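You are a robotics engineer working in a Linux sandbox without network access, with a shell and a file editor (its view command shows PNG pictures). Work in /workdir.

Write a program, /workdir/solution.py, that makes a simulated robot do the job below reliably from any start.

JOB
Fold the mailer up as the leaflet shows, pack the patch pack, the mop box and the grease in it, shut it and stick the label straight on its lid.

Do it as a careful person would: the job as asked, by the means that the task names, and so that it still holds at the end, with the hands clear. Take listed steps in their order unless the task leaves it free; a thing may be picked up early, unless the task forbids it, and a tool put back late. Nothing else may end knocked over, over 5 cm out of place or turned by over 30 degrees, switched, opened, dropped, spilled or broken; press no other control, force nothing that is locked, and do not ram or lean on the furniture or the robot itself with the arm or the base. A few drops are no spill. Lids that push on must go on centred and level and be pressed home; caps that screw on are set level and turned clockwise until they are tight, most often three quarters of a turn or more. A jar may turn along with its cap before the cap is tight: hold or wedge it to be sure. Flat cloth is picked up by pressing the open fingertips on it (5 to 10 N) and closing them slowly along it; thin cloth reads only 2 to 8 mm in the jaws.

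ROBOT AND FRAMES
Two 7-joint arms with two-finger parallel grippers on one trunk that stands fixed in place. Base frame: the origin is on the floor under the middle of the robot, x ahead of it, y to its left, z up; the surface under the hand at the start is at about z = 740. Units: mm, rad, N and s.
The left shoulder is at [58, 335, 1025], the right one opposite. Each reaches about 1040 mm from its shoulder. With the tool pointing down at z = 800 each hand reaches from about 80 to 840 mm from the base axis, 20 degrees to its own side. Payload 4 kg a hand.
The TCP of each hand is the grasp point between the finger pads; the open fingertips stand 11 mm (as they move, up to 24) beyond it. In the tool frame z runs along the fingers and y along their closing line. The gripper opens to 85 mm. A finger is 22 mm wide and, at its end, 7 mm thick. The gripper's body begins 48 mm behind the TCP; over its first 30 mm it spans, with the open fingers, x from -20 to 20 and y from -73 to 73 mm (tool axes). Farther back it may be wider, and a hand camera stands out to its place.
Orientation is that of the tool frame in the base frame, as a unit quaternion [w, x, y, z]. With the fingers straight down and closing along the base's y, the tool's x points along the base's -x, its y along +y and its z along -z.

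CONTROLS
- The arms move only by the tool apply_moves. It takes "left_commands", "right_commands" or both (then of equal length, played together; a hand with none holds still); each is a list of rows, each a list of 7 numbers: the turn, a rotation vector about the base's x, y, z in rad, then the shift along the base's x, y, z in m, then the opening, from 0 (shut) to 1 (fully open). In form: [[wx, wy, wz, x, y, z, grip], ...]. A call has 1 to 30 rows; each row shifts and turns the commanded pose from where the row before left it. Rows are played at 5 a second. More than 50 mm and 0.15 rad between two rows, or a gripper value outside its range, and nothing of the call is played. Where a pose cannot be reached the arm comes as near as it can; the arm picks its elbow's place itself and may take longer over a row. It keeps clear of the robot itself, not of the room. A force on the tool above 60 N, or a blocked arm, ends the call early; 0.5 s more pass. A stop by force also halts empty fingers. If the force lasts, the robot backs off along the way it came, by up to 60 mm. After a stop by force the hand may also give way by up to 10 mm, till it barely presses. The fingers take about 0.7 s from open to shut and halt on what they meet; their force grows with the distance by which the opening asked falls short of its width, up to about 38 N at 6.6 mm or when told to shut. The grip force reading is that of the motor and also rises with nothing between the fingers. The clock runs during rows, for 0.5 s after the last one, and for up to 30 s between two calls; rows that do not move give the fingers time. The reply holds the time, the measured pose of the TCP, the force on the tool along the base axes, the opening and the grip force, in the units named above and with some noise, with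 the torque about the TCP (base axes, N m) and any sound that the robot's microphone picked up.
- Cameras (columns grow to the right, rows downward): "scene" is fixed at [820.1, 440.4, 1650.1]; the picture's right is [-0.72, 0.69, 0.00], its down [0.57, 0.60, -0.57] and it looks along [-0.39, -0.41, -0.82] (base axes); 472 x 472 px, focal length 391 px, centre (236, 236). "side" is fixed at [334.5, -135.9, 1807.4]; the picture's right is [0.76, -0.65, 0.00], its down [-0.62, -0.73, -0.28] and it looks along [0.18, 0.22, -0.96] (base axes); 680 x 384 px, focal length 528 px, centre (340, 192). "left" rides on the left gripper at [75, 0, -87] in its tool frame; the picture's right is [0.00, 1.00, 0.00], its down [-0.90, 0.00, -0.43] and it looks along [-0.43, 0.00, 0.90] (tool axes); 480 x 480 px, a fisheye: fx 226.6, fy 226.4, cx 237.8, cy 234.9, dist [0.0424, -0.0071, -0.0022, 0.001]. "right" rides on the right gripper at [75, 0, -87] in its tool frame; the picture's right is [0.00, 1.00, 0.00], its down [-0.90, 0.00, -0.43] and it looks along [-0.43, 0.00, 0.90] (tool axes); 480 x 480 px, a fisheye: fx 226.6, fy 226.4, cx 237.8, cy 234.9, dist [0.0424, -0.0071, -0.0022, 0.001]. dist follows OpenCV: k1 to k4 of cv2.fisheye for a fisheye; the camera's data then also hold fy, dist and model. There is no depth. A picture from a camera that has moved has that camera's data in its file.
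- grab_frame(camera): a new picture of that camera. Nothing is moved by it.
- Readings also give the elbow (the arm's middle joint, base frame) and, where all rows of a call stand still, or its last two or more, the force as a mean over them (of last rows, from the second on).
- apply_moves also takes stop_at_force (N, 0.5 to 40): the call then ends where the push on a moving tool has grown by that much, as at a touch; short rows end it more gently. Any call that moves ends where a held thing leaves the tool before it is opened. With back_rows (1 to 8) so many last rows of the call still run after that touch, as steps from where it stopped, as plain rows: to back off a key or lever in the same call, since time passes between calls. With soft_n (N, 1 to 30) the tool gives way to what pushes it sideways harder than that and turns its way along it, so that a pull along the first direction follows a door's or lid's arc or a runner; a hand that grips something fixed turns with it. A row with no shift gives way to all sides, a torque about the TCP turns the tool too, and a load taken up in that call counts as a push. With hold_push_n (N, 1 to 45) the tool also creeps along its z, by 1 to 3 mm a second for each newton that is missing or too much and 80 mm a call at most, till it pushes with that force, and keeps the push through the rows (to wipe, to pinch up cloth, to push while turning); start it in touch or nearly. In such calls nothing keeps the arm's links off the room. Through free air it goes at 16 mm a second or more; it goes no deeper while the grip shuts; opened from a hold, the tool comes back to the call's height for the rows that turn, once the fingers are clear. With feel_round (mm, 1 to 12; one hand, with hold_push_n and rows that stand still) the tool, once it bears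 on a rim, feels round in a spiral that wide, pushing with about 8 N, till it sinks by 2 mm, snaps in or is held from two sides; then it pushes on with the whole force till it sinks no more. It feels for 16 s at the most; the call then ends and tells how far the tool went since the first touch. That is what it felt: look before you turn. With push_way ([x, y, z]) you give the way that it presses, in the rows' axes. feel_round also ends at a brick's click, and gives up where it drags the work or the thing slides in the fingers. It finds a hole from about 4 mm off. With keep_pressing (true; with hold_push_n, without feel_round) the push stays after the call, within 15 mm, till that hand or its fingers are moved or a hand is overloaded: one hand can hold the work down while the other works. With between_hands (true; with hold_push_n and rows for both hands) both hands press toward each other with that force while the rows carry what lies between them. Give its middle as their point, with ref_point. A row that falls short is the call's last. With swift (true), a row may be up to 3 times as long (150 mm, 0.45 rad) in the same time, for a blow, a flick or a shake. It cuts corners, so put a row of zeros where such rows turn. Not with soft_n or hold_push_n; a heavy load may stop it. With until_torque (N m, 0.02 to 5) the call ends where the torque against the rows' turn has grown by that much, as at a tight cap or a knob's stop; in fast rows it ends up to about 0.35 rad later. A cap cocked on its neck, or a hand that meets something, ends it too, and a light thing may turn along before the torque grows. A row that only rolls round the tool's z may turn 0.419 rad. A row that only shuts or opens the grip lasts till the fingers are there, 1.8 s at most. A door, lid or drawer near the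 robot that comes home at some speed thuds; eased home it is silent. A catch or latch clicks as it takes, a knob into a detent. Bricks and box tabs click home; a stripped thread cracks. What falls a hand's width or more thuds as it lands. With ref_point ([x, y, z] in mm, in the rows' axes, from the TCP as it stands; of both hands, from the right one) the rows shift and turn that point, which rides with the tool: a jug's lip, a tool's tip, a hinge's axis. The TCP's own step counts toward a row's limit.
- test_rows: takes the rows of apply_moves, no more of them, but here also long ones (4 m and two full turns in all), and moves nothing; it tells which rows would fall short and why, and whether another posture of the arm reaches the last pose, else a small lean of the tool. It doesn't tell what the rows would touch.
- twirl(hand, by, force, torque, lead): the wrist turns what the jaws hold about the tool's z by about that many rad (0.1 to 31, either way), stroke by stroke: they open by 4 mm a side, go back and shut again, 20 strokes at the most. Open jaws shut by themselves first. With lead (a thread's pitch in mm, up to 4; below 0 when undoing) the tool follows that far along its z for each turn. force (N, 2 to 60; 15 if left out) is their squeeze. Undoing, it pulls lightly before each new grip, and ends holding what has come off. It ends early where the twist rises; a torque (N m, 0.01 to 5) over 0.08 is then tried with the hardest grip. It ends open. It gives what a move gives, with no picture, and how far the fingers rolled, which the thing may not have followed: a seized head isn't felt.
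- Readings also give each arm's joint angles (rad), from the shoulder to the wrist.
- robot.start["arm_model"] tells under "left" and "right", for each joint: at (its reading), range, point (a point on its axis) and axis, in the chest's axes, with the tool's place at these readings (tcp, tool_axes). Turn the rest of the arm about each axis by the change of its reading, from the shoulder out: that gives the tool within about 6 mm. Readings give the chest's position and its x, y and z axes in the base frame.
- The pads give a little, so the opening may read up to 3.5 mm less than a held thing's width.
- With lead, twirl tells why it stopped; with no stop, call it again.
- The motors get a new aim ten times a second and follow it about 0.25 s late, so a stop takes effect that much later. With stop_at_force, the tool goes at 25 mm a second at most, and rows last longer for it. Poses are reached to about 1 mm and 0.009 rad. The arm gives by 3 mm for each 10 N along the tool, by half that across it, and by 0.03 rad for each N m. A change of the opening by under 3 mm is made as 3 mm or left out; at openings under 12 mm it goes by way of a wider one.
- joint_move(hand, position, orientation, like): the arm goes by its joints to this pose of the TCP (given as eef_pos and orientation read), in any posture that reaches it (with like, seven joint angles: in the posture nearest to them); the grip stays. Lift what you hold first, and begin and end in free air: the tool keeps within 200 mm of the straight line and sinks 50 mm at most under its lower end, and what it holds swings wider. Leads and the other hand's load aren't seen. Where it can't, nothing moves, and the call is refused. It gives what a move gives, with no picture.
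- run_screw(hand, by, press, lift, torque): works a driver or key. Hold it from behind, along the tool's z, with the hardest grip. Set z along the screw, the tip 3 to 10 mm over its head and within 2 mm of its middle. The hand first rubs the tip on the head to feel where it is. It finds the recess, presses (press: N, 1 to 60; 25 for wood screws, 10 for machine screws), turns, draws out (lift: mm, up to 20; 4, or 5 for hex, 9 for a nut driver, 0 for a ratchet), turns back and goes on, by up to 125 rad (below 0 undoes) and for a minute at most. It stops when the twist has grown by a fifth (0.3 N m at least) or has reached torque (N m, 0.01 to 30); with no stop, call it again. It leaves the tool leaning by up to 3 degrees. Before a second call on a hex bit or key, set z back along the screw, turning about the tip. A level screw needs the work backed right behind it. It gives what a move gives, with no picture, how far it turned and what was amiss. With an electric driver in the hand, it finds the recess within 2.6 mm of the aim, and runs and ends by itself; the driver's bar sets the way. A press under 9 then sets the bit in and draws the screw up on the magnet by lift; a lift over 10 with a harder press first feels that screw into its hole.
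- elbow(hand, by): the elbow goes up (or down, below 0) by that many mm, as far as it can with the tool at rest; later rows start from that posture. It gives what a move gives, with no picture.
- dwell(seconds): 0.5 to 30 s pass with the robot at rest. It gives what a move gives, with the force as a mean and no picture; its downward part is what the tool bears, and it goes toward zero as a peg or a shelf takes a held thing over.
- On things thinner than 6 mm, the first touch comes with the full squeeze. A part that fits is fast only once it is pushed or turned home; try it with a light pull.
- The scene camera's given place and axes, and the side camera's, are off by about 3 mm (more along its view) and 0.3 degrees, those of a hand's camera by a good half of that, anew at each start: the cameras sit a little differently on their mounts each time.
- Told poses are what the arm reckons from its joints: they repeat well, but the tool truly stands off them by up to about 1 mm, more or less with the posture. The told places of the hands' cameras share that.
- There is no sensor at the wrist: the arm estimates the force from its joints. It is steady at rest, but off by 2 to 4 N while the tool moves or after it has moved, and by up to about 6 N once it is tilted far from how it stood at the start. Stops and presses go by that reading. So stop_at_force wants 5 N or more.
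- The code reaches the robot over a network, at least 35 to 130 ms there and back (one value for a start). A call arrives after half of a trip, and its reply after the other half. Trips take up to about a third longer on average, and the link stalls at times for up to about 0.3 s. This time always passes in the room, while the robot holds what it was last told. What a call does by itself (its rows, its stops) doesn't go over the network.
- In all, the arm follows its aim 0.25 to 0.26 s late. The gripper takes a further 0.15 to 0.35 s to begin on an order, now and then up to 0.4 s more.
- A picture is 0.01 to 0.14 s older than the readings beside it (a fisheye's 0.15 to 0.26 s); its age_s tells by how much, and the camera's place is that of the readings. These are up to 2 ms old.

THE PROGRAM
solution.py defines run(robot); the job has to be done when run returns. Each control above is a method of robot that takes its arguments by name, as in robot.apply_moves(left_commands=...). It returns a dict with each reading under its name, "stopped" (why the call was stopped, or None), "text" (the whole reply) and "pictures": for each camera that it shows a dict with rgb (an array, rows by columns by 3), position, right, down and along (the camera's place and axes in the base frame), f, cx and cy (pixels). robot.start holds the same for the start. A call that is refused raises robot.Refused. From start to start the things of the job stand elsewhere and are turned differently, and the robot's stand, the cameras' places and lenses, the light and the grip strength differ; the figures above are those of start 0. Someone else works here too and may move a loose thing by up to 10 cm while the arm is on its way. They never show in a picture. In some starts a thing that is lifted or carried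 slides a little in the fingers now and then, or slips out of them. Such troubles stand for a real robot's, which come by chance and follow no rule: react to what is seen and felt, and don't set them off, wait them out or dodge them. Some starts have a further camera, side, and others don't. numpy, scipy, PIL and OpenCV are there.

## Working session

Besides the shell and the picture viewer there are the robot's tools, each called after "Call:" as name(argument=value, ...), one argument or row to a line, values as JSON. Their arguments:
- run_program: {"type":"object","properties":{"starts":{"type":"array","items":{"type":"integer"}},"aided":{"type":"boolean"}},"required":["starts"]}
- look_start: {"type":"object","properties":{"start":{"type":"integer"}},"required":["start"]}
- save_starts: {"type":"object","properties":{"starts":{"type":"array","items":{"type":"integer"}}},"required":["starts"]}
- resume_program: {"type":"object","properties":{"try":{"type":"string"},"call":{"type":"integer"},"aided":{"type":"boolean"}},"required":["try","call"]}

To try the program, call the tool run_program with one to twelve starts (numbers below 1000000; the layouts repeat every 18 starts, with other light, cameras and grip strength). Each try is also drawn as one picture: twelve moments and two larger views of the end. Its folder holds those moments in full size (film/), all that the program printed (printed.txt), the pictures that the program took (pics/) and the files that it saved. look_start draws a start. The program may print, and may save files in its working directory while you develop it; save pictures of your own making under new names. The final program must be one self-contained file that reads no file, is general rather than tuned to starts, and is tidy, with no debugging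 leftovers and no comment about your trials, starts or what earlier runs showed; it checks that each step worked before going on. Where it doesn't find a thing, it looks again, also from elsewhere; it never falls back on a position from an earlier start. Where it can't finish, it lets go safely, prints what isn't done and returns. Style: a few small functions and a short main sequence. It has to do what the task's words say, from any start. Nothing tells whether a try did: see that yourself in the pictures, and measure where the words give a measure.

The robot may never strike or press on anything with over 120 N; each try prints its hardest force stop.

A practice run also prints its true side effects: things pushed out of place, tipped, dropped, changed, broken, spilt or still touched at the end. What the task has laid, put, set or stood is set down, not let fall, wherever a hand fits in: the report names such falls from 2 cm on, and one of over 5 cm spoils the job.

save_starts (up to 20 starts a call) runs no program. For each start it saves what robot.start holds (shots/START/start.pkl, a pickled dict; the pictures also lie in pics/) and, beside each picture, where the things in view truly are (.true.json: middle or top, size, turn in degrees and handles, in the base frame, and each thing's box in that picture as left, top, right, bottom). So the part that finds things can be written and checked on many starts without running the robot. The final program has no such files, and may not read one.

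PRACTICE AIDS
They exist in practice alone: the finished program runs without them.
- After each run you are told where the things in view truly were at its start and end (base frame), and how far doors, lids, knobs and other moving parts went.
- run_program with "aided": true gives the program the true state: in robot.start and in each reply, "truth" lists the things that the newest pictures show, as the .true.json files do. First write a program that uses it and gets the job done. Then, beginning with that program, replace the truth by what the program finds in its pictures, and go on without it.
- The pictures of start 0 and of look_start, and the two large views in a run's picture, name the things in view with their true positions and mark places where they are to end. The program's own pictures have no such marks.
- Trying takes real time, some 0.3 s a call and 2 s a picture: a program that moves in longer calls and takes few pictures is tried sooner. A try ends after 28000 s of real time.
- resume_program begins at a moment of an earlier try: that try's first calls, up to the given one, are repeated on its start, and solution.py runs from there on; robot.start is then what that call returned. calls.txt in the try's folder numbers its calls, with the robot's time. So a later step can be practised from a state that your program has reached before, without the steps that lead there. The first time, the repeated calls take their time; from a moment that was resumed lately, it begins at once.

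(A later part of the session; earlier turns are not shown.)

```bash
cd /workdir && cat src/a_motion.py src/c_bench.py
```

```text
import itertools
import re
from contextlib import contextmanager
from functools import partial

import cv2
import numpy as np
from scipy import ndimage
from scipy.spatial.transform import Rotation

HANDS = ("left", "right")
SIDE = {"left": -1, "right": 1}
OTHER = {"left": "right", "right": "left"}
X, Y, Z = np.eye(3)


class Trouble(Exception):
    """A step did not go as planned."""


def unit(v):
    v = np.asarray(v, float)
    return v / np.linalg.norm(v)


def turn(axis, degrees):
    return Rotation.from_rotvec(unit(axis) * np.radians(degrees)).as_matrix()


def axes(fingers, camera):
    """Tool axes with the fingers along one direction and the camera toward another."""
    z = unit(fingers)
    x = unit(np.asarray(camera, float) - z * np.dot(camera, z))
    return np.column_stack([x, np.cross(z, x), z])


def lean(u, v, camera):
    """Tool axes with the fingers down and the hand leaning by these degrees toward +x and +y."""
    return axes(-np.array([np.tan(np.radians(u)), np.tan(np.radians(v)), 1]), camera)


DOWN = axes(-Z, X)


def polar(degrees):
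    return np.cos(np.radians(degrees)), np.sin(np.radians(degrees))


def sweep(first, last, step=8):
    return np.linspace(first, last, int(abs(last - first) // step) + 2)


def reach(gap):
    """How far the fingertips stand beyond the TCP at this opening."""
    return np.sqrt(57.5 ** 2 - (gap / 2 - 5.6) ** 2) - 33.2


class Pose:
    """A hand's place: the point between its fingertips, its axes and its opening."""

    def __init__(self, tip, R, gap=0.0):
        self.tip, self.R, self.gap = np.array(tip, float), np.array(R, float), float(gap)

    @property
    def tcp(self):
        return self.tip - self.R[:, 2] * reach(self.gap)

    def shifted(self, by, gap=None):
        return Pose(self.tip + by, self.R, self.gap if gap is None else gap)

    def toward(self, other, share):
        spin = Rotation.from_matrix(other.R @ self.R.T).as_rotvec()
        return Pose(self.tip + share * (other.tip - self.tip),
                    Rotation.from_rotvec(share * spin).as_matrix() @ self.R,
                    self.gap + share * (other.gap - self.gap))


def angle_between(a, b):
    return np.linalg.norm(Rotation.from_matrix(a @ b.T).as_rotvec())


class Arms:
    """Plays paths of poses and keeps track of what each hand was last told."""

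    def __init__(self, robot):
        self.robot, self.reading = robot, robot.start
        self.aim = {hand: self.measured(hand) for hand in HANDS}
        self.camera_shift = {hand: np.zeros(3) for hand in HANDS}
        self.laden = None

    def measured(self, hand):
        w, x, y, z = self.reading[hand + "_orientation"]
        R = Rotation.from_quat([x, y, z, w]).as_matrix()
        gap = float(np.clip(self.reading[hand + "_opening"], 0, 85))
        return Pose(self.reading[hand + "_eef_pos"] + R[:, 2] * reach(gap), R, gap)

    def force(self, hand):
        return np.array(self.reading[hand + "_force"])

    def steps(self, paths, speed, spin):
        """Cuts the hands' paths, leg by leg together, into rows of one fifth of a second."""
        last = {hand: self.aim[hand] for hand in paths}
        rows = []
        for leg in range(max(map(len, paths.values()))):
            goal = {hand: path[min(leg, len(path) - 1)] for hand, path in paths.items()}
            count = max(max(np.linalg.norm(goal[h].tip - last[h].tip) / (speed / 5),
                            np.linalg.norm(goal[h].tcp - last[h].tcp) / 45,
                            angle_between(goal[h].R, last[h].R) / min(0.145, spin / 5),
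                            abs(goal[h].gap - last[h].gap) / 22) for h in paths)
            count = max(1, int(np.ceil(count - 1e-6)))
            rows += [{h: last[h].toward(goal[h], (i + 1) / count) for h in paths} for i in range(count)]
            last = goal
        return rows

    def play(self, rows, options):
        """Plays up to thirty rows in one call; returns why it ended early, or None."""
        commands = {}
        for hand in rows[0]:
            chain = [self.aim[hand]] + [row[hand] for row in rows]
            commands[hand + "_commands"] = [
                [*Rotation.from_matrix(b.R @ a.R.T).as_rotvec().tolist(),
                 *((b.tcp - a.tcp) / 1000).tolist(), float(np.clip(b.gap / 85, 0, 1))]
                for a, b in zip(chain, chain[1:])]
        self.reading = self.robot.apply_moves(**commands, **options)
        short = re.search("out of reach.*", self.reading["text"])
        stopped = self.reading["stopped"] or (short and short.group())
        for hand in rows[0]:
            self.aim[hand] = self.nearest([self.aim[hand]] + [row[hand] for row in rows], hand) if stopped else rows[-1][hand]
        if stopped and "row's line" not in stopped:
            for hand in HANDS:
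                self.settle(hand)
        return stopped

    def move(self, paths, speed=200.0, spin=0.72, **options):
        """Moves along {hand: pose or list of poses}; tells whether a touch that was asked for ended it."""
        rows = self.steps({hand: [path] if isinstance(path, Pose) else path for hand, path in paths.items()}, speed, spin)
        while rows:
            stopped = self.play(rows[:30], options)
            if not stopped:
                rows = rows[30:]
            elif "row's line" in stopped:
                return True
            elif "left the tool" in stopped and not self.laden:
                done = int(re.search(r"in row (\d+)", stopped).group(1))
                rows = self.steps({hand: [row[hand] for row in rows[done - 1:]] for hand in paths}, 1.05 * speed, 1.05 * spin)
            else:
                raise Trouble(stopped)
        return False

    def settle(self, hand):
        """Takes a hand's place anew from the readings."""
        now = self.measured(hand)
        self.aim[hand] = Pose(now.tip, now.R, self.aim[hand].gap)

    def nearest(self, chain, hand):
        """The pose on an interrupted path at which the hand came to rest."""
        now = self.measured(hand)
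        fine = [a.toward(b, s) for a, b in zip(chain, chain[1:]) for s in np.linspace(0, 1, 41)]
        return min(fine, key=lambda p: np.linalg.norm(p.tcp - now.tcp) + 60 * angle_between(p.R, now.R))

    def touch(self, hand, pose):
        """Moves slowly toward a pose until the hand meets something; returns how far short of it that was."""
        self.move({hand: pose}, speed=25, stop_at_force=7)
        return np.linalg.norm(self.measured(hand).tip - pose.tip)

    def grip(self, hand, gap):
        """Opens or shuts the fingers where they are; returns the opening that they came to."""
        self.move({hand: [self.aim[hand].shifted(0, gap)] * 4})
        self.wait()
        return self.reading[hand + "_opening"]

    def press(self, hand, force):
        """Presses down from where the hand is and keeps the push until the hand is moved."""
        self.play([{hand: self.aim[hand]}] * 8, dict(hold_push_n=force, push_way=[0, 0, -1], keep_pressing=True))

    def release(self, hand, height):
        """Lifts a pressing hand."""
        self.move({hand: self.aim[hand].shifted(height * Z)})
        self.settle(hand)

    def swing(self, hand, pose, like):
        """Takes a hand to a pose by its joints, in the posture nearest to these joint angles."""
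        now = self.aim[hand]
        if np.allclose(pose.tip, now.tip, atol=1) and angle_between(pose.R, now.R) < 0.02:
            return
        self.aim[hand] = pose = pose.shifted(0, now.gap)
        x, y, z, w = Rotation.from_matrix(pose.R).as_quat()
        self.reading = self.robot.joint_move(hand=hand, position=pose.tcp.tolist(), orientation=[w, x, y, z], like=like)
        if self.reading["stopped"]:
            self.settle(hand)
            raise Trouble(self.reading["stopped"])

    def go_home(self, *hands, upright=False, yaw=0.0):
        """Takes hands to high places before their shoulders with the elbows up."""
        for hand in hands:
            s = SIDE[hand]
            R = turn(Z, yaw) @ DOWN if upright else lean(0, -25 * s, s * Y)
            like = [-0.1, 0.3, -0.4, 1.5, 0.1, 1.3, np.radians(s * yaw) - 0.3] if upright else [0.33, 0.42, 0.6, 1.7, -0.7, 1.3, 2.1]
            self.swing(hand, Pose([500, -230 * s, 1040 if upright else 980], R), like)

    def wait(self, seconds=0.5):
        self.reading = self.robot.dwell(seconds=seconds)

    def look(self, *hands):
        """The views of these hands' cameras, once they are at rest."""
        self.wait()
        return [View(self.robot.grab_frame(camera=hand)["pictures"][hand], self.camera_shift[hand]) for hand in hands]

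    def let_go(self):
        """Sets down what is carried, opens the fingers a little and lifts both hands clear."""
        hand, self.laden = self.laden, None
        if hand and self.measured(hand).gap > 10:
            self.touch(hand, self.aim[hand].shifted(-80 * Z))
        for hand in HANDS:
            self.settle(hand)
            if self.aim[hand].tip[2] < 975:
                self.grip(hand, min(85, self.measured(hand).gap + 10))
                back = self.aim[hand].shifted(-50 * self.aim[hand].R[:, 2])
                self.move({hand: [back, back.shifted(max(0, 900 - back.tip[2]) * Z)]}, speed=80)


class Frame:
    """The mailer's frame: u to its right, v toward its lid, w up from the table."""

    def __init__(self, x, y, z, yaw):
        self.origin, self.yaw = np.array([x, y, z], float), float(yaw)
        self.R = turn(Z, yaw)

    def point(self, p):
        return self.origin + np.asarray(p, float) @ self.R.T

    def local(self, p):
        return (np.asarray(p, float) - self.origin) @ self.R

    def pose(self, tip, R, gap=0.0):
        return Pose(self.point(tip), self.R @ R, gap)


# ---------------------------------------------------------------- the bench

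TABLE = 740.0


def paint(polygons, margin):
    """The cells of the grid under these polygons or within a margin of them."""
    mask = np.zeros(GRID.shape[:2], np.uint8)
    for polygon in polygons:
        cv2.fillPoly(mask, [np.round((polygon[:, 1::-1] - GRID[0, 0, ::-1]) / CELL).astype(np.int32)], 1)
    return cv2.distanceTransform(1 - mask, cv2.DIST_L2, 5) <= margin / CELL


def fits(mask, length, width):
    """The cells round which a rectangle, this long in x and this wide in y, lies within the mask."""
    kernel = np.ones([2 * round(size / CELL / 2) + 1 for size in (length, width)], np.uint8)
    return cv2.erode(mask.astype(np.uint8), kernel, borderValue=0) > 0


def footprint(name, place):
    return place.point(cuboid(*SIZES[name])[0])


class Bench:
    """What is known of the table and of the things on it."""

    def __init__(self, arms):
        self.arms = arms
        views = [View(arms.robot.start["pictures"][hand], arms.camera_shift[hand]) for hand in HANDS]
        for upright in (False, True):
            arms.go_home(*HANDS, upright=upright)
            views += arms.look(*HANDS)
        self.z = self.feel_table(frame_of(self.seek("blank", find_blank, TABLE, views)))
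        for hand, shift in zip(HANDS, camera_shifts(views, self.seek("blank", find_blank, self.z, views))):
            arms.camera_shift[hand][:] = shift
        self.mailer = self.seek("blank", find_blank, self.z, views)
        self.label = self.seek("label", find_label, self.z, views[-2:])
        self.items = {name: self.seek(name, partial(find_item, name=name), self.z, views[-2:]) for name in SIZES}
        self.map_table(bare_table(views, self.z))

    @property
    def box(self):
        return frame_of(self.mailer)

    def seek(self, what, find, z, views=None):
        """Finds a thing in these views, or else by looking down from one place after another."""
        found = views and find(views, z=z)
        for x, y in ((500, 230), (600, 330), (400, 330), (580, 150), (None, None)):
            if found:
                return found
            if x is None:
                raise Trouble(f"the {what} is not to be seen")
            self.arms.go_home(*HANDS, upright=True)
            self.arms.move({hand: Pose([x, -SIDE[hand] * y, 1040], DOWN, self.arms.aim[hand].gap) for hand in HANDS})
            found = find(self.arms.look(*HANDS), z=z)

    def feel_table(self, blank):
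        """The height of the table, from a light touch on the blank."""
        arms, hand = self.arms, "left" if blank.origin[1] > 0 else "right"
        arms.move({hand: [Pose(blank.point([0, 20, height]), DOWN) for height in (120, 14)]})
        arms.press(hand, 8)
        if arms.force(hand)[2] < 4:
            arms.press(hand, 8)
        z = arms.measured(hand).tip[2] - 2.8
        arms.release(hand, 120)
        return z

    def map_table(self, bare):
        """Marks the room that the table offers, and chooses the place where the blank is to be folded."""
        x, y = GRID[:, 0, 0], GRID[0, :, 1]
        loose = mailer_faces(self.mailer) + [footprint(*item) for item in self.items.items()]
        room = ndimage.binary_opening(ndimage.binary_closing(bare | paint(loose, 16), iterations=2), iterations=5)
        labels = ndimage.label(room)[0]
        front = np.median(x[bare.argmax(0)][bare.any(0)])
        self.room = (labels == np.bincount(labels[room]).argmax()) & (GRID[..., 0] > front)
        feeder, edge = self.label.point(rectangle(-60, 60, -30, 112))[:, 1].max(), GRID[self.room][:, 1].min()
        self.middle = np.clip(max(feeder + 275, edge + 525), 0, 65)
        back = x[(x > 560) & ~fits(self.room, 0, 170)[:, np.abs(y - self.middle).argmin()]].min(initial=x[-1])
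        self.goal = Frame(np.clip(470, front + 70, back - 300), self.middle, self.z, -90)

    def off_feeder(self, points):
        """How far the nearest of these points is from the feeder and its label, seen from above."""
        beyond = np.abs(self.label.local(points)[..., None, :2] - [(0, 0), (0, 53)]) - [(45, 30), (60, 59)]
        return np.linalg.norm(np.maximum(beyond, 0), axis=-1).min()

    def locate(self, **angles):
        """Looks at the mailer from both sides, expecting these creases to have turned to these angles."""
        before = dict.fromkeys(angles, 0) | self.mailer
        halfway = {name: (before[name] + angle) / 2 for name, angle in angles.items()}
        steps = dict(x=4, y=4, yaw=3, **{name: 12 for name in before if name in angles or name == "back"})
        for upright in (False, True):
            self.arms.go_home(*HANDS, upright=upright)
            match = Match(self.arms.look(*HANDS), "card", mailer_faces)
            for spread in ([0], range(-100, 101, 25)):
                guesses = [{**before, **change, "x": before["x"] + dx, "y": before["y"] + dy}
                           for change in (angles, halfway, {}) for dx in spread for dy in spread]
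                figures, share = match.fit(match.best(guesses), steps, cost=200)
                note('locate', figures=figures, share=share, views=(match.views, dict(self.mailer), angles))  #D
                if share > 0.85:
                    self.mailer = figures
                    return
        raise Trouble("the mailer is not to be seen")


# ---------------------------------------------------------------- moving the items

def item_grip(place, gap, height=0.0):
    """The pose of a hand round an item that lies in this frame; the camera is toward +u."""
    return place.pose([10, 0, 4 + height], DOWN, gap)


def knuckle_room(bench, name, place):
    """How far the knuckles of a hand round this item would be from the feeder."""
    span = SIZES[name][1] / 2 + 48
    return bench.off_feeder(place.point(rectangle(-4, 24, -span, span)))


def push_clear(bench, hand, name, place):
    """Pushes an item along its length until a hand can take it without touching the feeder."""
    arms, (length, width, _) = bench.arms, SIZES[name]
    away = -np.sign(place.local(bench.label.point([0, 41, 0]))[1])
    for tilt, distance, way in itertools.product((0, 15), range(20, 220, 10), (1, -1)):
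        R = place.R @ lean(0, tilt * away, -away * Y)
        end = Frame(*place.point([way * distance, 0, 0]), place.yaw)
        start, stop = (frame.point([-way * (length / 2 + 12 + play), 0, 6]) for frame, play in ((place, 9), (end, 0)))
        knuckles = np.linspace(start + 55 * unit(start - stop), stop + 55 * unit(stop - start)) - 70 * R[:, 2]
        if knuckle_room(bench, name, end) > 20 and bench.off_feeder(knuckles) > 25 and bench.room[paint([footprint(name, end)], 5)].all():
            arms.move({hand: [Pose(start + 110 * Z, R), Pose(start + 25 * Z, R)]})
            arms.touch(hand, Pose(start, R))
            arms.move({hand: Pose(stop, R)}, speed=60)
            arms.move({hand: [Pose(stop + lift * Z + 6 * unit(start - stop), R) for lift in (0, 110)]})
            bench.items[name] = end
            return
    raise Trouble(f"there is no room for a hand at the {name}")


def come_over(bench, name):
    """Brings a hand close over an item, looking twice on the way; returns the hand and the item's frame."""
    arms, gap = bench.arms, SIZES[name][1] + 24
    for _ in range(6):
        place = bench.items[name]
        hand = "left" if place.origin[1] > 30 else "right"
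        place = Frame(*place.origin, SIDE[hand] * ((SIDE[hand] * place.yaw + 25) % 180 - 25))
        arms.go_home(OTHER[hand])
        arms.go_home(hand, upright=True, yaw=place.yaw)
        arms.move({hand: Pose([500, place.origin[1], 1000], place.R @ DOWN, gap)})
        for height in (110, 26):
            arms.move({hand: item_grip(place, gap, height)})
            seen, share = fit_item(arms.look(hand), name, place)
            note(f'over {height}', item=(name, seen), share=share)  #D
            if share < 0.5 or np.linalg.norm(seen.origin - place.origin) > 12:
                arms.move({hand: [item_grip(place, gap, 110), Pose([500, place.origin[1], 1000], place.R @ DOWN, gap)]})
                bench.items[name] = bench.seek(name, partial(find_item, name=name), bench.z)
                break
            place = seen
            if knuckle_room(bench, name, place) < 7:
                push_clear(bench, hand, name, place)
                break
        else:
            return hand, place
    raise Trouble(f"the {name} does not stay where it is")


def pick(bench, name):
    """Takes hold of an item; returns the hand and the item's frame."""
    arms, width = bench.arms, SIZES[name][1]
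    hand, place = come_over(bench, name)
    bench.items[name] = place
    arms.move({hand: item_grip(place, width + 24, 20)})
    if arms.touch(hand, item_grip(place, width + 24)) > 5:
        raise Trouble(f"the fingers do not pass the {name}")
    arms.grip(hand, width + 3)
    if not 14 < arms.grip(hand, 0) < width + 5:
        raise Trouble(f"the {name} is not between the fingers")
    arms.laden = hand
    return hand, place


def carry_item(bench, hand, stops):
    """Carries the held item through stops of (x, y, height, yaw)."""
    bench.arms.move({hand: [item_grip(Frame(x, y, bench.z, yaw), 0, height) for x, y, height, yaw in stops]})


def set_down(arms, hand, place):
    """Lowers the held item into this frame and lets go of it."""
    if arms.touch(hand, item_grip(place, 0, -0.5)) > 10:
        raise Trouble("something is in the way of the held thing")
    arms.laden = None
    arms.grip(hand, arms.measured(hand).gap + 7)


def lane(bench, y):
    """The nearest y at which a carried item is clear of the things beside the mailer."""
    return np.clip(y, bench.middle - 175, bench.middle + 175)


def needed_room(bench):
    """The cells that the mailer and the hands will sweep."""
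    shift = bench.goal.point(PIVOT) - bench.box.point(PIVOT)
    shape = mailer_faces(bench.mailer)[::2] + [bench.box.point(rectangle(-175, 175, -87, 87))]
    swept = paint([face + share * shift for face in shape for share in np.linspace(0, 1, 8)], 10)
    return swept | (np.abs(GRID[..., 1] - bench.middle + 7) < 243)


def parking_place(bench, name, needed):
    """The nearest place beside the mailer's room where an item can lie along x and be taken up again."""
    (length, width, _), here = SIZES[name], bench.items[name].origin
    others = paint([footprint(*item) for item in bench.items.items() if item[0] != name], 0)
    shoulder = [60, 330 if here[1] > 30 else -330]
    free = (fits(~needed, length + 16, width + 16) & fits(~others, length + 40, width + 70)
            & (np.abs(np.linalg.norm(GRID - shoulder, axis=-1) - 480) < 215) & (GRID[..., 1] * shoulder[1] > 0))
    passable = fits(bench.room, length + 20, width + 20)
    for margin in (110, 50):
        for i, j in sorted(np.argwhere(free & fits(bench.room, 70, width + margin)), key=lambda cell: np.linalg.norm(GRID[tuple(cell)] - here[:2])):
            x, y = GRID[i, j]
            way = (GRID[i, :, 1] - y) * (GRID[i, :, 1] - lane(bench, y)) <= 0
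            if passable[i, way].all() and min(knuckle_room(bench, name, Frame(x, y, bench.z, yaw)) for yaw in (0, 180)) > 15:
                return x, y
    raise Trouble(f"there is no free place for the {name}")


def park(bench, name, needed):
    """Moves an item out of the mailer's way."""
    hand, place = pick(bench, name)
    (x0, y0, _), (x, y) = place.origin, parking_place(bench, name, needed)
    yaw = 180 * round(place.yaw / 180)
    bench.items[name] = spot = Frame(x, y, bench.z, yaw)
    by = lane(bench, y0)
    carry_item(bench, hand, [(x0, y0, 27, place.yaw), (x0, by, 27, place.yaw), (x, by, 27, yaw), (x, y, 27, yaw)])
    set_down(bench.arms, hand, spot)
    bench.arms.move({hand: bench.arms.aim[hand].shifted(110 * Z)})


# ---------------------------------------------------------------- moving the blank

PIVOT = np.array([0, 45, 0])


def in_notch(box, corner, play, height=0):
    """The pose of a shut hand in the notch between an ear and a side flap."""
    extent = np.abs(box.R.T @ DOWN)[:2, :2] @ [11, 7.3]
    return Pose(box.point([*(corner * ([147.5, 58.5] + extent + play)), height]), DOWN)


def slide_blank(bench):
    """Slides the blank to its place with a hand in each of two opposite notches, and turns it by up to a quarter."""
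    arms, box = bench.arms, bench.box
    off = (box.yaw - bench.goal.yaw + 180) % 360 - 180
    yaws = sweep(box.yaw, box.yaw - off + (90 * np.sign(off) if abs(off) > 95 else 0), 5)
    frames = [box] + [Frame(*(bench.goal.point(PIVOT) - turn(Z, yaw) @ PIVOT), yaw) for yaw in yaws]

    def room(corner):
        left, right = (np.array([in_notch(frame, SIDE[hand] * corner, 0).tip for frame in frames]) for hand in HANDS)
        farthest = np.linalg.norm(np.vstack([left - [60, 330, 0], right - [60, -330, 0]])[:, :2], axis=1).max()
        return min((left - right)[:, 1].min(), 2 * bench.off_feeder(np.vstack([left, right])), 830 - farthest)

    corner = max(np.array([(1, 1), (1, -1), (-1, 1), (-1, -1)]), key=room)

    def both(*stops):
        return {hand: [in_notch(frame, SIDE[hand] * corner, play, height) for frame, play, height in stops] for hand in HANDS}

    arms.go_home(*HANDS, upright=True)
    arms.move(both((box, 8, 90), (box, 8, 25)))
    arms.move(both((box, 8, 0), (box, 0.5, 0)), speed=40)
    arms.move(both(*[(frame, 0.5, 0) for frame in frames]), speed=90)
    arms.move(both((frames[-1], 8, 0), (frames[-1], 8, 90)))
```

```bash
cd /workdir && cat src/d_fold.py src/e_pack.py
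```

```text
# ---------------------------------------------------------------- folding the tray

def against(box, point, normal, R, gap=0.0):
    """The pose in which the fingertips just touch a plane at this point of the mailer's frame."""
    n = unit(normal)
    return box.pose(np.asarray(point) + n * (11 * abs(R[:, 0] @ n) + (gap / 2 + 7.3) * abs(R[:, 1] @ n)), R, gap)


def inward(hand, by=25):
    """Tool axes for a hand that leans to its own side with its camera toward the middle."""
    return lean(SIDE[hand] * by, 0, -SIDE[hand] * X)


def aside(box, hand, gap=0.0):
    """A waiting place above the hand's own side of the mailer."""
    return box.pose([SIDE[hand] * 230, -30, 170], inward(hand, 20), gap)


def hold_down(arms, box, hand, u, v, R, gap, force=28):
    """Presses the blank onto the table with two fingertips."""
    spot = [against(box, [u, v, height], Z, R, gap) for height in (110, 30, 6)]
    arms.move({hand: spot[:2]})
    arms.move({hand: spot[2]}, speed=60)
    arms.press(hand, force)


def rock_blank(arms, box):
    """Creases the blank behind its floor, so that both ends can stand off the table."""
    R = axes(-Z, Y)

    def edge(angle, radius):
        cos, sin = polar(angle)
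        return box.pose([50, 45.5 - radius * cos, radius * sin - 1], R, 20)

    arms.move({"right": [box.pose([50, -135, height], R, 20) for height in (120, 10)]})
    hold_down(arms, box, "left", 10, 108, inward("left", 35), 70, 20)
    arms.move({"right": [edge(0, 178), edge(0, 160)]}, speed=40)
    arms.move({"right": [edge(angle, 160) for angle in sweep(5, 60, 5)]}, speed=100)
    note('rocked')  #D
    arms.move({"right": [edge(angle, 160) for angle in (50, 40, 30)] + [edge(25, 205)]}, speed=150)
    note('let go')  #D
    R = lean(0, -38, -X)
    arms.move({"right": [box.pose([45, -160, 60], axes(-Z, -X)), box.pose([45, -150, 20], R), box.pose([45, -98, 7], R)]})
    arms.release("left", 60)
    spot = [against(box, [0, 44, height], Z, inward("left", 35), 14) for height in (65, 45, 6)]
    arms.move({"left": spot[:2]})
    arms.move({"left": spot[2]}, speed=50)
    arms.press("left", 28)
    note('propped', 'right')  #D


def fold_front(arms, box):
    """Folds the front wall well past upright, from where it springs back to nearly upright."""
    def push(angle):
        cos, sin = polar(angle)
        R = lean(0, np.interp(angle, [60, 150], [-38, -20]), -X)
        n = np.array([0, -sin, -cos])
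        return against(box, np.array([45, -56.5 - 45 * cos, 1.4 + 45 * sin]) + 1.4 * n, n, R)

    arms.move({"right": [push(angle) for angle in sweep(25, 144)]}, speed=120)
    arms.wait(8)
    note('front over', 'left')  #D
    arms.move({"right": [push(angle) for angle in sweep(144, 60)] + [push(60).shifted(130 * Z)]})
    arms.release("left", 100)
    note('front done', 'left')  #D


def behind_lid(box, angle, out=0):
    """The pose of a left finger behind the lid; once that lies forward, on the back wall itself."""
    cos, sin = polar(angle)
    n = np.array([0, sin, -cos])
    u = np.interp(angle, [100, 125], [-116, -40]) - out
    radius = np.interp(angle, [118, 136], [120, 50])
    R = lean(np.interp(angle, [70, 105], [-45, -35]), np.interp(angle, [30, 90, 115, 140], [0, 30, 30, 10]), X)
    return against(box, np.array([u, 56.5 + radius * cos, 1.4 + radius * sin]) + 1.4 * n, n, R)


def swing_lid(arms, box, first, last, seconds):
    """Swings the back wall and lid forward, holds them there and lets them spring back."""
    start = behind_lid(box, first, 55)
    arms.move({"left": [start.shifted(100 * Z), start, behind_lid(box, first)]})
    arms.move({"left": [behind_lid(box, angle) for angle in sweep(first, last, 6)]}, speed=160)
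    arms.wait(seconds)
    note(f'back at {last}', 'left scene')  #D
    rest = 0.6 * last - 14
    arms.move({"left": [behind_lid(box, angle) for angle in sweep(last, rest, 6)] + [behind_lid(box, rest, 60)]})
    note('back let go', 'left')  #D


def raise_front(bench):
    bench.arms.go_home("left")
    bench.arms.go_home("right", upright=True)
    rock_blank(bench.arms, bench.box)
    fold_front(bench.arms, Frame(*bench.box.point([0, 6, 0]), bench.box.yaw))


def raise_back(bench):
    arms, box = bench.arms, bench.box
    arms.go_home("right", upright=True)
    hold_down(arms, box, "right", -30, -4, lean(30, 0, X), 30)
    swing_lid(arms, box, 9, 84, 2)
    arms.release("right", 100)
    hold_down(arms, box, "right", 195, 0, lean(8, 0, X), 75, 30)
    swing_lid(arms, box, 22, 156, 8)
    arms.release("right", 100)
    arms.move({"left": aside(box, "left")})


def nudge_back(arms, box):
    """Sets the back wall upright once more, so that its ears lie low."""
    start = behind_lid(box, 62, 55)
    arms.move({"left": [aside(box, "left"), start] + [behind_lid(box, angle) for angle in sweep(62, 98)]})
    note('nudged', 'left')  #D
    arms.move({"left": [behind_lid(box, 70), behind_lid(box, 70, 55), aside(box, "left")]})
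    note('nudge done', 'left')  #D


def wall_grip(box, hand, gap, height=25):
    """The pose of a hand round the front wall, on its own side of the middle."""
    tilt = turn(X, 3)
    return box.pose([0, -56.5, 0] + tilt @ [SIDE[hand] * 18, 0, height], tilt @ inward(hand, 40), gap)


def slide_tray(bench, hand, x, y):
    """Slides the tray, which this hand holds by its front wall, to a place and squares it up."""
    bench.mailer.update(x=x, y=y, yaw=-90)
    bench.arms.move({hand: wall_grip(bench.box, hand, 0, 26)}, speed=80)


@contextmanager
def holding(bench, hand, x, y):
    """Holds the tray by its front wall at this place while the other hand works on it."""
    arms = bench.arms
    arms.go_home(*HANDS)
    arms.move({hand: [wall_grip(bench.box, hand, 44, 120), wall_grip(bench.box, hand, 44)]})
    arms.grip(hand, 0)
    note('wall gripped')  #D
    slide_tray(bench, hand, x, y)
    note('carried', OTHER[hand])  #D
    yield
    arms.move({hand: wall_grip(bench.box, hand, 0)})
    arms.grip(hand, 30)
    arms.move({hand: [wall_grip(bench.box, hand, 30, 120), aside(bench.box, hand)]})


def fold_flap(arms, box, hand, hinge, end, radius, last):
    """Turns an ear or wing in about its upright hinge; end is -1 at the front, 1 at the back."""
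    s = SIDE[hand]

    def push(angle, off=0.0):
        cos, sin = polar(angle)
        swing = turn(Z, -s * end * np.interp(angle, [30, 150], [0, 35]) * (end > 0))
        n = np.array([s * sin, end * cos, 0])
        return against(box, hinge + radius * np.array([s * cos, -end * sin, 0]) + (1.4 + off) * n, n, swing @ inward(hand, 45))

    start = push(0, 20)
    arms.move({hand: [start.shifted(box.R @ [s * 45, 0, 45]), start] + [push(angle) for angle in sweep(0, last, 12)]}, speed=150)
    arms.wait(3)
    note(f'flap {hand} {end} over', hand)  #D
    arms.move({hand: [push(angle) for angle in sweep(last, 80, 15)] + [push(80).shifted(box.R @ [s * 70, 0, 20])]})
    note(f'flap {hand} {end} rest', hand)  #D


def fold_ears(bench, hand):
    with holding(bench, OTHER[hand], 545, bench.middle):
        arms, box, s = bench.arms, bench.box, SIDE[hand]
        arms.move({OTHER[hand]: wall_grip(box, OTHER[hand], 0, 20), hand: box.pose([s * 200, 40, 110], inward(hand, 45))})
        fold_flap(arms, box, hand, np.array([s * 95, 61.5, 30]), 1, 38, 158)
        fold_flap(arms, box, hand, np.array([s * 95, -58.3, 36]), -1, 38, 152)
        arms.move({hand: aside(box, hand)})
        if hand == "left":
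            nudge_back(arms, box)


def hinged(box, u, degrees):
    """The mailer's frame turned about the edge of its floor at this u, with the opposite side going up."""
    frame = Frame(*box.origin, box.yaw)
    frame.R = box.R @ turn(Y, np.sign(u) * degrees)
    frame.origin = box.point(u * X) - frame.R @ (u * X)
    return frame


def straddle(box, hand, u, v, w, out=35, forward=22):
    """The pose with one fingertip at this place and the other against the outside of the upright side wall."""
    s, (cos, sin) = SIDE[hand], polar(out)
    gap = max(0.0, (101 - u) / cos)
    return box.pose([s * (u + gap / 2 * cos), v, w - gap / 2 * sin], lean(s * out, -forward, Y), gap)


def rolling(box, hand, angle):
    """The pose in which the inner wall is turned by this angle over the outer one."""
    cos, sin = polar(angle)
    radius = np.interp(angle, [120, 150, 180], [38, 41, 47])
    u = np.interp(angle, [60, 120], [98.3, 91.5]) - radius * sin + np.interp(angle, [0, 90, 180], [12, 6, 1.4]) * cos
    w = 59.5 + radius * cos + np.interp(angle, [0, 90, 180], [0, 4, 0])
    return straddle(box, hand, u, np.interp(angle, [0, 45, 150], [-48, -30, -10]), w,
                    np.interp(angle, [0, 45, 105, 172], [30, 35, 35, 0]), np.interp(angle, [0, 60], [35, 22]))


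def raise_side(arms, box, hand):
    """Tips the tray to get a finger under a flat side flap, and raises the flap."""
    s, holder = SIDE[hand], OTHER[hand]

    def lift(angle, v=-48):
        cos, sin = polar(angle)
        return box.pose([s * (109 + 70 * cos), v, 1.4 + 70 * sin - np.interp(angle, [32, 60, 90], [26, 19, 5])], lean(s * 30, -35, Y))

    under = lift(32, -85)
    arms.move({holder: wall_grip(hinged(box, -s * 98.3, 10), holder, 0, 23), hand: [under.shifted(90 * Z), under]})
    arms.move({hand: lift(32)}, speed=80)
    arms.move({holder: wall_grip(box, holder, 0, 19)}, speed=40)
    arms.move({hand: [lift(angle) for angle in sweep(32, 90)] + [rolling(box, hand, angle) for angle in sweep(0, 70)]}, speed=110)


def catch_side(arms, box, hand, angle):
    """Takes a side wall that has sprung back to this angle and sets it upright again."""
    def round_wall(fallen, lift=0):
        return straddle(hinged(box, SIDE[hand] * 98.3, fallen), hand, 54, -20, 57 + lift, 35 - fallen / 2)

    start = round_wall(90 - angle, 30)
    arms.move({OTHER[hand]: wall_grip(box, OTHER[hand], 0, 19), hand: [start.shifted(80 * Z), start.shifted(0, start.gap + 16)]})
    arms.move({hand: [round_wall(fallen) for fallen in sweep(90 - angle, 0)] + [rolling(box, hand, 80)]}, speed=60)


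def lock_side(arms, box, hand):
    """Creases the narrow top of an upright side wall, rolls the inner wall over the ears and presses its tabs home."""
    arms.move({hand: [straddle(box, hand, 85, -20, w) for w in (72, 53)]}, speed=60)
    arms.wait(2)
    note('creased', hand)  #D
    arms.move({hand: [straddle(box, hand, 85, -20, 68)] + [rolling(box, hand, angle) for angle in sweep(85, 180)]}, speed=90)
    note('rolled', hand)  #D
    top = box.pose([SIDE[hand] * 93, 4, 71], lean(0, -22, Y))
    arms.move({hand: [arms.aim[hand].shifted(0, gap=26)] * 2 + [top.shifted(10 * Z, gap=26)] + [top.shifted(10 * Z)] * 3 + [top]})
    note('on top', hand)  #D
    arms.press(hand, 32)
    if "click" not in arms.reading["text"]:
        arms.press(hand, 40)
    note('pressed', hand)  #D
    arms.release(hand, 40)
    arms.move({hand: aside(box, hand)})


def fold_side(bench, hand):
    with holding(bench, OTHER[hand], 580, bench.middle + (-15 if hand == "left" else 50)):
        angle = bench.mailer.get(f"{hand} outer", 0)
        if angle < 20:
            raise_side(bench.arms, bench.box, hand)
        else:
            catch_side(bench.arms, bench.box, hand, angle)
        note('raised', hand)  #D
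        lock_side(bench.arms, bench.box, hand)
        slide_tray(bench, OTHER[hand], 555, bench.middle)


# ---------------------------------------------------------------- packing

SLOTS = {"patch pack": (-24, -38), "mop box": (28, 39), "grease": (5, 0)}


def way_in(bench, hand, place, slot):
    """The stops from an item's place, low and clear of the lid, over a side wall to its slot."""
    s, (x, y, _), yaw = SIDE[hand], place.origin, place.yaw
    stops = [(x, y, 38, yaw)]
    if x > 510:
        stops += [(x, bench.middle - s * 247, 38, yaw), (510, bench.middle - s * 247, 38, yaw)]
        x = 510
    beside = bench.middle - s * 175
    return stops + [(x, beside, 38, yaw), (510, beside, 38, (yaw + slot.yaw) / 2), (slot.origin[0], beside, 38, slot.yaw),
                    (slot.origin[0], beside + s * 25, 71, slot.yaw), (*slot.origin[:2], 71, slot.yaw)]


def pack(bench, name):
    """Sets an item on the tray's floor and shoves it on toward a side wall, where the open hand has no room."""
    arms, box, (u, shove) = bench.arms, bench.box, SLOTS[name]
    hand, place = pick(bench, name)

    def slot(offset=0.0):
        return Frame(*box.point([u + offset, 3, 2.8]), box.yaw + 90 + 180 * SIDE[hand])

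    carry_item(bench, hand, way_in(bench, hand, place, slot()))
    set_down(arms, hand, slot())
    note('set down', item=(name, slot()))  #D
    arms.move({hand: arms.aim[hand].shifted(26 * Z)}, speed=80)
    if shove:
        behind, play = -np.sign(shove) * (SIZES[name][1] / 2 + 12.5), -np.sign(shove) * 5
        arms.grip(hand, 0)
        arms.move({hand: item_grip(slot(behind + play), 0, 24)})
        arms.move({hand: [item_grip(slot(behind + offset), 0) for offset in (play, shove, shove + play)]}, speed=50)
    arms.move({hand: [arms.aim[hand].shifted(110 * Z), box.pose([SIDE[hand] * 170, -40, 200], box.R.T @ arms.aim[hand].R)]})


def packed(bench, name):
    """Whether this item is seen to lie between the tray's walls."""
    bench.locate()
    bench.items[name] = bench.seek(name, partial(find_item, name=name), bench.z, bench.arms.look(*HANDS))
    note('packed', item=(name, bench.items[name]))  #D
    return (np.abs(bench.box.local(footprint(name, bench.items[name]))[:, :2]) < [97, 63]).all()
```

```bash
cd /workdir && cat src/f_shut.py src/g_label.py src/h_main.py src/dev.py; cat tmp/n.sh
```

```text
# ---------------------------------------------------------------- shutting

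def lid_frame(box, degrees):
    """A frame on the lid's hinge: w runs up the lid and v out of its back; 90 degrees is shut."""
    frame = Frame(*box.point([0, 57, 59.5]), box.yaw)
    frame.R = box.R @ turn(X, degrees)
    return frame


def fold_tuck(arms, box):
    """Takes the tuck flap by its left end and turns it down."""
    way = unit([-1, 0, 0.1])

    def grip(angle, gap, out=0):
        frame = lid_frame(box, -3 - angle / 13)
        frame.origin, frame.R = frame.point([0, 0, 109.7]), frame.R @ turn(X, angle)
        return frame.pose([-56, 0, 34] + out * way, axes(-way, -Z), gap)

    beside = box.pose([-170, 50, 225], axes(-way, Y), 56)
    arms.move({"left": [beside, grip(0, 56, 80), grip(0, 56)]})
    arms.move({"left": [grip(0, 0)] * 3}, speed=100)
    note('tuck gripped', 'right')  #D
    arms.move({"left": [grip(angle, 0) for angle in sweep(0, 126)]})
    arms.wait(3)
    note('tuck over', 'right')  #D
    arms.move({"left": [grip(angle, 0) for angle in sweep(126, 70)] + [grip(70, 30)] * 3 + [grip(70, 30, 80)]})
    note('tuck rest', 'right')  #D
    arms.move({"left": aside(box, "left")})


def turn_tuck(bench):
    with holding(bench, "right", 545, bench.middle - 65):
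        fold_tuck(bench.arms, bench.box)


def fold_wing(bench, hand):
    with holding(bench, OTHER[hand], 545, bench.middle - 65 * (hand == "left")):
        arms, box, s = bench.arms, bench.box, SIDE[hand]
        arms.move({OTHER[hand]: wall_grip(box, OTHER[hand], 0, 20), hand: box.pose([s * 215, 50, 180], inward(hand, 45))})
        fold_flap(arms, box, hand, np.array([s * 87, 61, 111]), 1, 38, 168)
        arms.move({hand: aside(box, hand)})


def hold_side(arms, box, hand):
    """Holds the tray down by the top of a side wall, clear of the lid's way."""
    s = SIDE[hand]
    spots = [box.pose([s * u, 0, height], lean(s * 24, 0, s * X), 45) for u, height in ((170, 130), (112, 85), (103.5, 65))]
    arms.move({hand: [box.pose([s * 200, -30, 170], lean(s * 14, 0, Y), 45)] + spots})
    arms.press(hand, 30)


def shut_lid(arms, box, hand):
    """Brings the lid down with one finger while the other guides the tuck flap in behind the front wall."""
    s = SIDE[hand]

    def over(angle, gap=85, tilt=12, tuck=None, out=0):
        lid = lid_frame(Frame(0, 0, 0, 0), angle)
        rear = lid.point([s * 50, 1.4 + out, 67])
        if tuck:
            span = lid.point([s * 50, 0, 109.7] + turn(X, tuck) @ [0, 1.4, 36]) - rear
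            gap, tilt = np.linalg.norm(span), np.degrees(np.arctan2(span[2], -span[1]))
        R = turn(X, -tilt) @ lean(s * 22, 0, s * X)
        return box.pose(rear + turn(X, -tilt) @ [0, -gap / 2, 2], R, gap)

    start = over(-6, out=10)
    arms.move({hand: [box.pose([s * 130, 0, 240], lean(s * 20, 0, Y), 85), start.shifted(90 * Z), start]})
    arms.move({hand: [over(angle) for angle in sweep(-6, 52)] + [over(52, tilt=20)]}, speed=120)
    note('lid 52', hand)  #D
    arms.move({hand: [over(52, tuck=angle) for angle in sweep(50, 120)]}, speed=60)
    note('narrowed', hand)  #D
    arms.move({hand: [over(angle, tuck=120) for angle in sweep(52, 70, 4)]}, speed=50)
    note('lid 72', hand)  #D
    arms.move({hand: [over(73, 60, -12), over(74, 85, 0)]}, speed=60)
    note('opened', hand)  #D
    arms.move({hand: [over(angle, tilt=5) for angle in sweep(76, 88, 4)]}, speed=50)
    note('lid 88', hand)  #D
    arms.press(hand, 20)
    note('lid pressed', hand)  #D
    arms.release(hand, 60)
    note('lid free', hand)  #D


def shut(bench):
    hold_side(bench.arms, bench.box, "left")
    shut_lid(bench.arms, bench.box, "right")
    bench.arms.release("left", 60)


# ---------------------------------------------------------------- the label

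LABEL_SPOT = np.array([27, 0, 58.6])


def planned_pinch(place):
    """Where on a label the fingertips go, how far the hand is turned on it and how far the label will sag."""
    return dict(u=-24, v=-21, turn=np.clip(-65 - place.yaw, 0, 15), sag=5)


def label_grip(place, pinch, pitch, by=(0, 0, 0), gap=0.0):
    """The pose of the left hand at a corner of a label that lies in this frame."""
    return place.pose(np.add([pinch["u"], pinch["v"], 0], by), turn(Y, pitch) @ turn(Z, pinch["turn"]) @ axes(X, Y), gap)


def held_label(pose, pinch):
    """The outline of the label in a hand at this pose."""
    R = pose.R @ (turn(Z, pinch["turn"]) @ axes(X, Y)).T @ turn(Y, pinch["sag"])
    return [pose.tip + (rectangle(-45, 45, -30, 30) - [pinch["u"], pinch["v"], 0]) @ R.T]


def off_label(place, gap):
    """The left hand's pose on its way to and from the feeder."""
    return label_grip(Frame(*place.point([-110, -60, 70]), -90), planned_pinch(place), 20, gap=gap)


def reach_label(bench):
    """Brings the open left hand beside the label while the right hand watches it from above."""
    arms = bench.arms
    for _ in range(4):
        arms.go_home(*HANDS, upright=True)
        place = bench.label = bench.seek("label", find_label, bench.z, arms.look(*HANDS))
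        arms.move({"right": Pose(place.point([10, 35, 110]), DOWN, 85)})
        staging = off_label(Frame(540, -120, 900, -90), 24)
        arms.swing("left", staging, like=[0.0, 0.8, 0.0, 1.7, 1.8, -1.3, -2.4])
        arms.move({"left": [off_label(place, 24), label_grip(place, planned_pinch(place), 20, (-50, -10, 15), 24)]})
        bench.label, share = fit_label(arms.look("right"), place)
        note('beside label', item=('label', bench.label), share=share)  #D
        if share > 0.6 and np.linalg.norm(bench.label.origin - place.origin) < 10:
            return
        arms.move({"left": [off_label(place, 24), staging]})
    raise Trouble("the label does not stay where it is")


def peel_label(bench):
    """Pinches the label's free edge and draws it off the feeder."""
    reach_label(bench)
    arms, place, pinch = bench.arms, bench.label, planned_pinch(bench.label)
    arms.move({"left": [label_grip(place, pinch, 20, (-back * np.array([*polar(pinch["turn"]), 0]) + 2 * Z), 24) for back in (38, 0)]}, speed=50)
    arms.grip("left", 0)
    note('pinched', 'right', item=('label', place))  #D
    arms.move({"left": [label_grip(place, pinch, 20, by) for by in ((0, -3, 8), (0, -8, 18), (0, -18, 28), (0, -34, 34))]}, speed=25)
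    note('peeled', 'right', item=('label', place))  #D
    arms.move({"left": off_label(place, 0)}, speed=80)


def peeled(bench):
    return fit_label(bench.arms.look("right"), bench.label)[1] < 0.4


def watch_lid(arms, place):
    """The right camera's view of the place on the lid."""
    arms.move({"right": place.pose([110, 0, 70], lean(12, 0, -X), 36)})
    return arms.look("right")


def dab(arms, place, u, gap):
    """Presses the label onto the lid with the tips of the right hand."""
    arms.move({"right": [against(place, [u, 0, height], Z, lean(12, 0, -X), gap) for height in (14, 4)]}, speed=100)
    arms.press("right", 10)


def lay_label(bench):
    """Sets the label's free end on the lid, lowers the rest after it and holds it there while the left hand slips out."""
    arms, place = bench.arms, Frame(*bench.box.point(LABEL_SPOT), bench.box.yaw)

    def lower(pinch, slope, height=0):
        cos, sin = polar(slope)
        return label_grip(place, pinch, 36, (45 - pinch["u"]) * np.array([1 - cos, 0, sin]) + height * Z)

    pinch = planned_pinch(bench.label)
    arms.move({"left": [lower(pinch, 42, 50), lower(pinch, 42, 18)]}, speed=120)
    arms.move({"right": place.pose([200, 0, 130], lean(12, 0, Y), 36)})
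    match = Match(watch_lid(arms, place), "paper", partial(held_label, arms.measured("left")))
    pinch, share = match.fit(pinch, dict(u=4, v=4, turn=6, sag=4))
    note(f'in hand {pinch}', item=('label', place), share=share)  #D
    if share < 0.8:
        raise Trouble("the label is not in the hand")
    arms.move({"left": lower(pinch, 42, 18)}, speed=40)
    arms.move({"left": [lower(pinch, slope) for slope in sweep(42, 11)]}, speed=25)
    note('lowered', 'right', item=('label', place))  #D
    arms.move({"right": place.pose([50, 0, 25], lean(12, 0, -X), 30)})
    dab(arms, place, 30, 30)
    arms.grip("left", 8)
    arms.move({"left": arms.aim["left"].shifted(place.R @ [-36, 0, 6])}, speed=25)
    arms.move({"left": [arms.aim["left"].shifted(place.R @ by) for by in ([-60, 0, 20], [-100, 0, 130])]})
    arms.release("right", 14)
    note('free', 'right', item=('label', place))  #D
    for u, gap in [(u, 0) for u in (11, -11, -32)] + [(u, 38) for u in (-32, -11, 11, 32)] + [(32, 0)]:
        dab(arms, place, u, gap)
        arms.release("right", 14)


def labelled(bench):
    """Whether the label is seen to lie straight on the shut lid."""
    bench.locate()
    place = Frame(*bench.box.point(LABEL_SPOT), bench.box.yaw)
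    bench.arms.move({"right": place.pose([200, 0, 130], lean(12, 0, Y), 36)})
    match = Match(watch_lid(bench.arms, place), "paper", lambda figures: [frame_of(figures).point(rectangle(-45, 45, -30, 30))])
    figures, share = match.fit(figures_of(place), dict(x=4, y=4, yaw=4))
    note('labelled', item=('label', frame_of(figures)), share=share)  #D
    bench.arms.go_home("right")
    return share > 0.8 and abs(figures["yaw"] - place.yaw) < 5 and abs(bench.mailer["lid"] - 90) < 8


# ---------------------------------------------------------------- the job

def in_the_way(bench):
    needed = needed_room(bench)
    return [name for name, place in bench.items.items() if needed[paint([footprint(name, place)], 0)].any()]


def arrange(bench):
    """Takes one step toward a clear table with the blank in its place."""
    blocking = in_the_way(bench)
    if blocking:
        park(bench, blocking[0], needed_room(bench))
    else:
        slide_blank(bench)


def arranged(bench):
    bench.arms.go_home(*HANDS, upright=True)
    views = bench.arms.look(*HANDS)
    bench.mailer = bench.seek("blank", find_blank, bench.z, views)
    bench.items = {name: bench.seek(name, partial(find_item, name=name), bench.z, views) for name in SIZES}
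    note('arranged?', figures=bench.mailer)  #D
    return not in_the_way(bench) and np.abs(bench.goal.local(bench.box.point([[0, 0, 0], [0, 150, 0]])) - [[0, 0, 0], [0, 150, 0]]).max() < 8


def folded(angles, bench):
    """Whether these creases are seen to stand at about these angles."""
    bench.locate(**angles)
    return all(abs(bench.mailer[name] - angle) < 20 for name, angle in angles.items())


def steps_of_job():
    """Each step's name, what is done for it, how it is checked and how often it may be tried."""
    yield "lay the blank ready", arrange, arranged, 10
    yield "raise the front wall", raise_front, partial(folded, {"floor": 19, "front": 80, "back": 19}), 2
    yield "raise the back wall", raise_back, partial(folded, {"floor": 0, "front": 80, "back": 80}), 2
    for hand in ("right", "left"):
        yield f"fold the {hand} ears in", partial(fold_ears, hand=hand), partial(folded, {f"{hand} front ear": 88, f"{hand} back ear": 85}), 2
    for hand in ("left", "right"):
        yield f"roll the {hand} wall", partial(fold_side, hand=hand), partial(folded, {f"{hand} outer": 90, f"{hand} top": 93, f"{hand} inner": 86}), 3
    for name in SLOTS:
        yield f"pack the {name}", partial(pack, name=name), partial(packed, name=name), 5
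    yield "fold the tuck flap", turn_tuck, partial(folded, {"tuck": 66}), 3
    for hand in ("left", "right"):
        yield f"fold the {hand} wing", partial(fold_wing, hand=hand), partial(folded, {f"{hand} wing": 92}), 3
    yield "shut the lid", shut, partial(folded, {"lid": 90, "tuck": 90}), 2
    yield "peel the label off", peel_label, peeled, 3
    yield "stick the label on", lay_label, labelled, 1


def see_through(bench, action, worked, tries):
    """Does a step until it is seen to have worked."""
    for _ in range(tries):
        try:
            action(bench)
        except Trouble as trouble:
            print("Interrupted:", trouble)
            bench.arms.let_go()
        if worked(bench):
            return
    raise Trouble("it was not seen to work")

# ---- development aids
import pickle, os
np.set_printoptions(precision=1,suppress=True,linewidth=200)
SHORT={'front':('mailer front wall','F'),'back':('mailer back wall','B'),'lid':('mailer lid','lid'),'tuck':('mailer tuck flap','tuck')}
for s,c in(('left','l'),('right','r')):
    for m,n,k in(('front ear','front ear','FE'),('back ear','back ear','BE'),('outer','outer wall','O'),('top','wall top','T'),('inner','inner wall','I'),('wing','lid wing','W')): SHORT[f'{s} {m}']=(f'mailer {s} {n}',c+k)
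LOG=open('notes.txt','w'); DEV={}; LOCS=[]
def say(*a): print(*a,file=LOG,flush=True)
class Spy:
    def __init__(s,robot,n0=0): s._r=robot; s.n=n0; s.start=robot.start; s.Refused=robot.Refused; s.truth={}; s.seen={}; s.note(robot.start); s.log=[]
    def note(s,r):
        new={t['name']:t for t in r.get('truth',[])}; s.seen.update(new); s.truth.update(new)
    def __getattr__(s,name):
        f=getattr(s._r,name)
        def call(**kw):
            r=f(**kw); s.n+=1
            if name not in('grab_frame','dwell'): s.seen={}
            else: s.note(r)
            if 'left_eef_pos' in r or name=='grab_frame': s.log.append((s.n,name,{k:v for k,v in r.items() if k not in('pictures','text')}))
            for line in r['text'].split('\n'):
                if not re.match(r'(time|left_|right_|chest |taken|(left|right) joints allow|stops so far)',line) and name!='test_rows': say(f'   [{s.n}] '+line.replace('the force on the tool changed by as much as was asked; the commanded pose now lies on the row\'s line, as far along as the tool got','touch')[:170])
            return r
        return call
def V(v,n=1): return '('+','.join(f'{x:.{n}f}' for x in v)+')'
def note(tag,cam=None,figures=None,item=None,share=None,views=None):
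    if 'A' not in DEV: return
    A=DEV['A']; S=A.robot; B=DEV.get('B'); M=frame_of(figures) if figures else B.box if B else None
    if cam and DEV.get('pics')==1 and not S.seen: S.dwell(seconds=0.5)
    if cam and DEV.get('pics')==2:
        for c in cam.split(): S.grab_frame(camera=c)
    t=S.seen; m=t.get('mailer'); s=f'[{S.n}] {tag}: '+(f'q{share:.2f} ' if share is not None else '')
    if item:
        n,p=item; s+=f'{n} {V(p.origin[:2],0)} {p.yaw:.0f} '
        if n in t: s+=f"true{V(p.local(t[n]['centre']))} {(t[n]['yaw']-p.yaw+90)%180-90:.0f} t{t[n]['tilt']}"
    else:
        if figures: s+=f"{V(M.origin[:2],0)} {M.yaw:.1f} "+' '.join(f"{SHORT[n][1] if n in SHORT else n}={figures[n]:.0f}" for n in PANELS if abs(figures.get(n,0))>.5)+' || '
        if m and M: s+=f"M{V(M.local(m['centre']))} {(m['yaw']-M.yaw+180)%360-180:.0f} t{m['tilt']} | "
        s+=' '.join(f"{k}={t[n]['now']:.0f}" for n,k in SHORT.values() if n in t and abs(t[n]['now'])>1.5)
    if figures and views: LOCS.append(dict(tag=tag,n=S.n,pics=[v.picture for v in views[0]],shift=A.camera_shift,prior=views[1],angles=views[2],truth=dict(S.truth),seen=list(t))); pickle.dump(LOCS,open('locs.pkl','wb'))
    if not figures and M:
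        for h in HANDS:
            p=A.measured(h); d=p.tip-A.aim[h].tip
            if p.tip[2]<970: s+=f" |{h[0]} {V(M.local(p.tip),0)} d{V(d@M.R,0)} f{V(A.force(h)@M.R,0)} g{A.reading[h+'_opening']}"
    say(s)
def run(robot):
    S=Spy(robot)
    try: main(S)
    finally: pickle.dump(S.log,open('log.pkl','wb'))
def job(S,first=0,last=99,state=None,pics=False):
    import base64,zlib
    A=DEV['A']=Arms(S); DEV['pics']=pics
    if state:
        d=pickle.loads(zlib.decompress(base64.b64decode(state))); S.n=d['n']; B=Bench.__new__(Bench); B.arms=A
        F=lambda f:Frame(*f); B.z,B.mailer,B.room=d['z'],d['mailer'],d['room']; B.middle=d['goal'][1]; B.label,B.goal=F(d['label']),F(d['goal']); B.items={n:F(f) for n,f in d['items'].items()}
        A.camera_shift=d['shift']; A.aim={h:Pose(*p) for h,p in d['aim'].items()}
    else: B=Bench(A); say('z',round(B.z,1),'goal',V(B.goal.origin,0),'label',V(B.label.origin,0),round(B.label.yaw))
    DEV['B']=B; f=lambda F:(*F.origin,F.yaw); states={}
    try:
        for i,(name,*step) in enumerate(steps_of_job()):
            if first<=i<=last+1:
                states[i]=dict(n=S.n,z=B.z,mailer=dict(B.mailer),room=B.room,label=f(B.label),goal=f(B.goal),items={n:f(p) for n,p in B.items.items()},shift=A.camera_shift,aim={h:(p.tip,p.R,p.gap) for h,p in A.aim.items()})
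                pickle.dump(states,open('states.pkl','wb'))
            if first<=i<=last:
                say(f"=== {i} {name} from call {S.n} t={A.reading['time']:.0f}"); step[0](B) if ONCE else see_through(B,*step)
        print('ALL DONE')
    except (Trouble,S.Refused) as e: print('FAILED',i,name,e); say('FAILED',e)
#!/bin/bash
# notes of a run, without the holder and the ears
cut -c1-260 /workdir/runs/$1*/notes.txt | sed -E 's/ [lr]W=1[01]//; s/ \|r \(1[0-9],-5[^|]*//; s/\|l \(-1[0-9],-5[^|]*//; s/ [lr][FB]E=[89][0-9]//g; s/; the commanded pose is now the measured one//'
```

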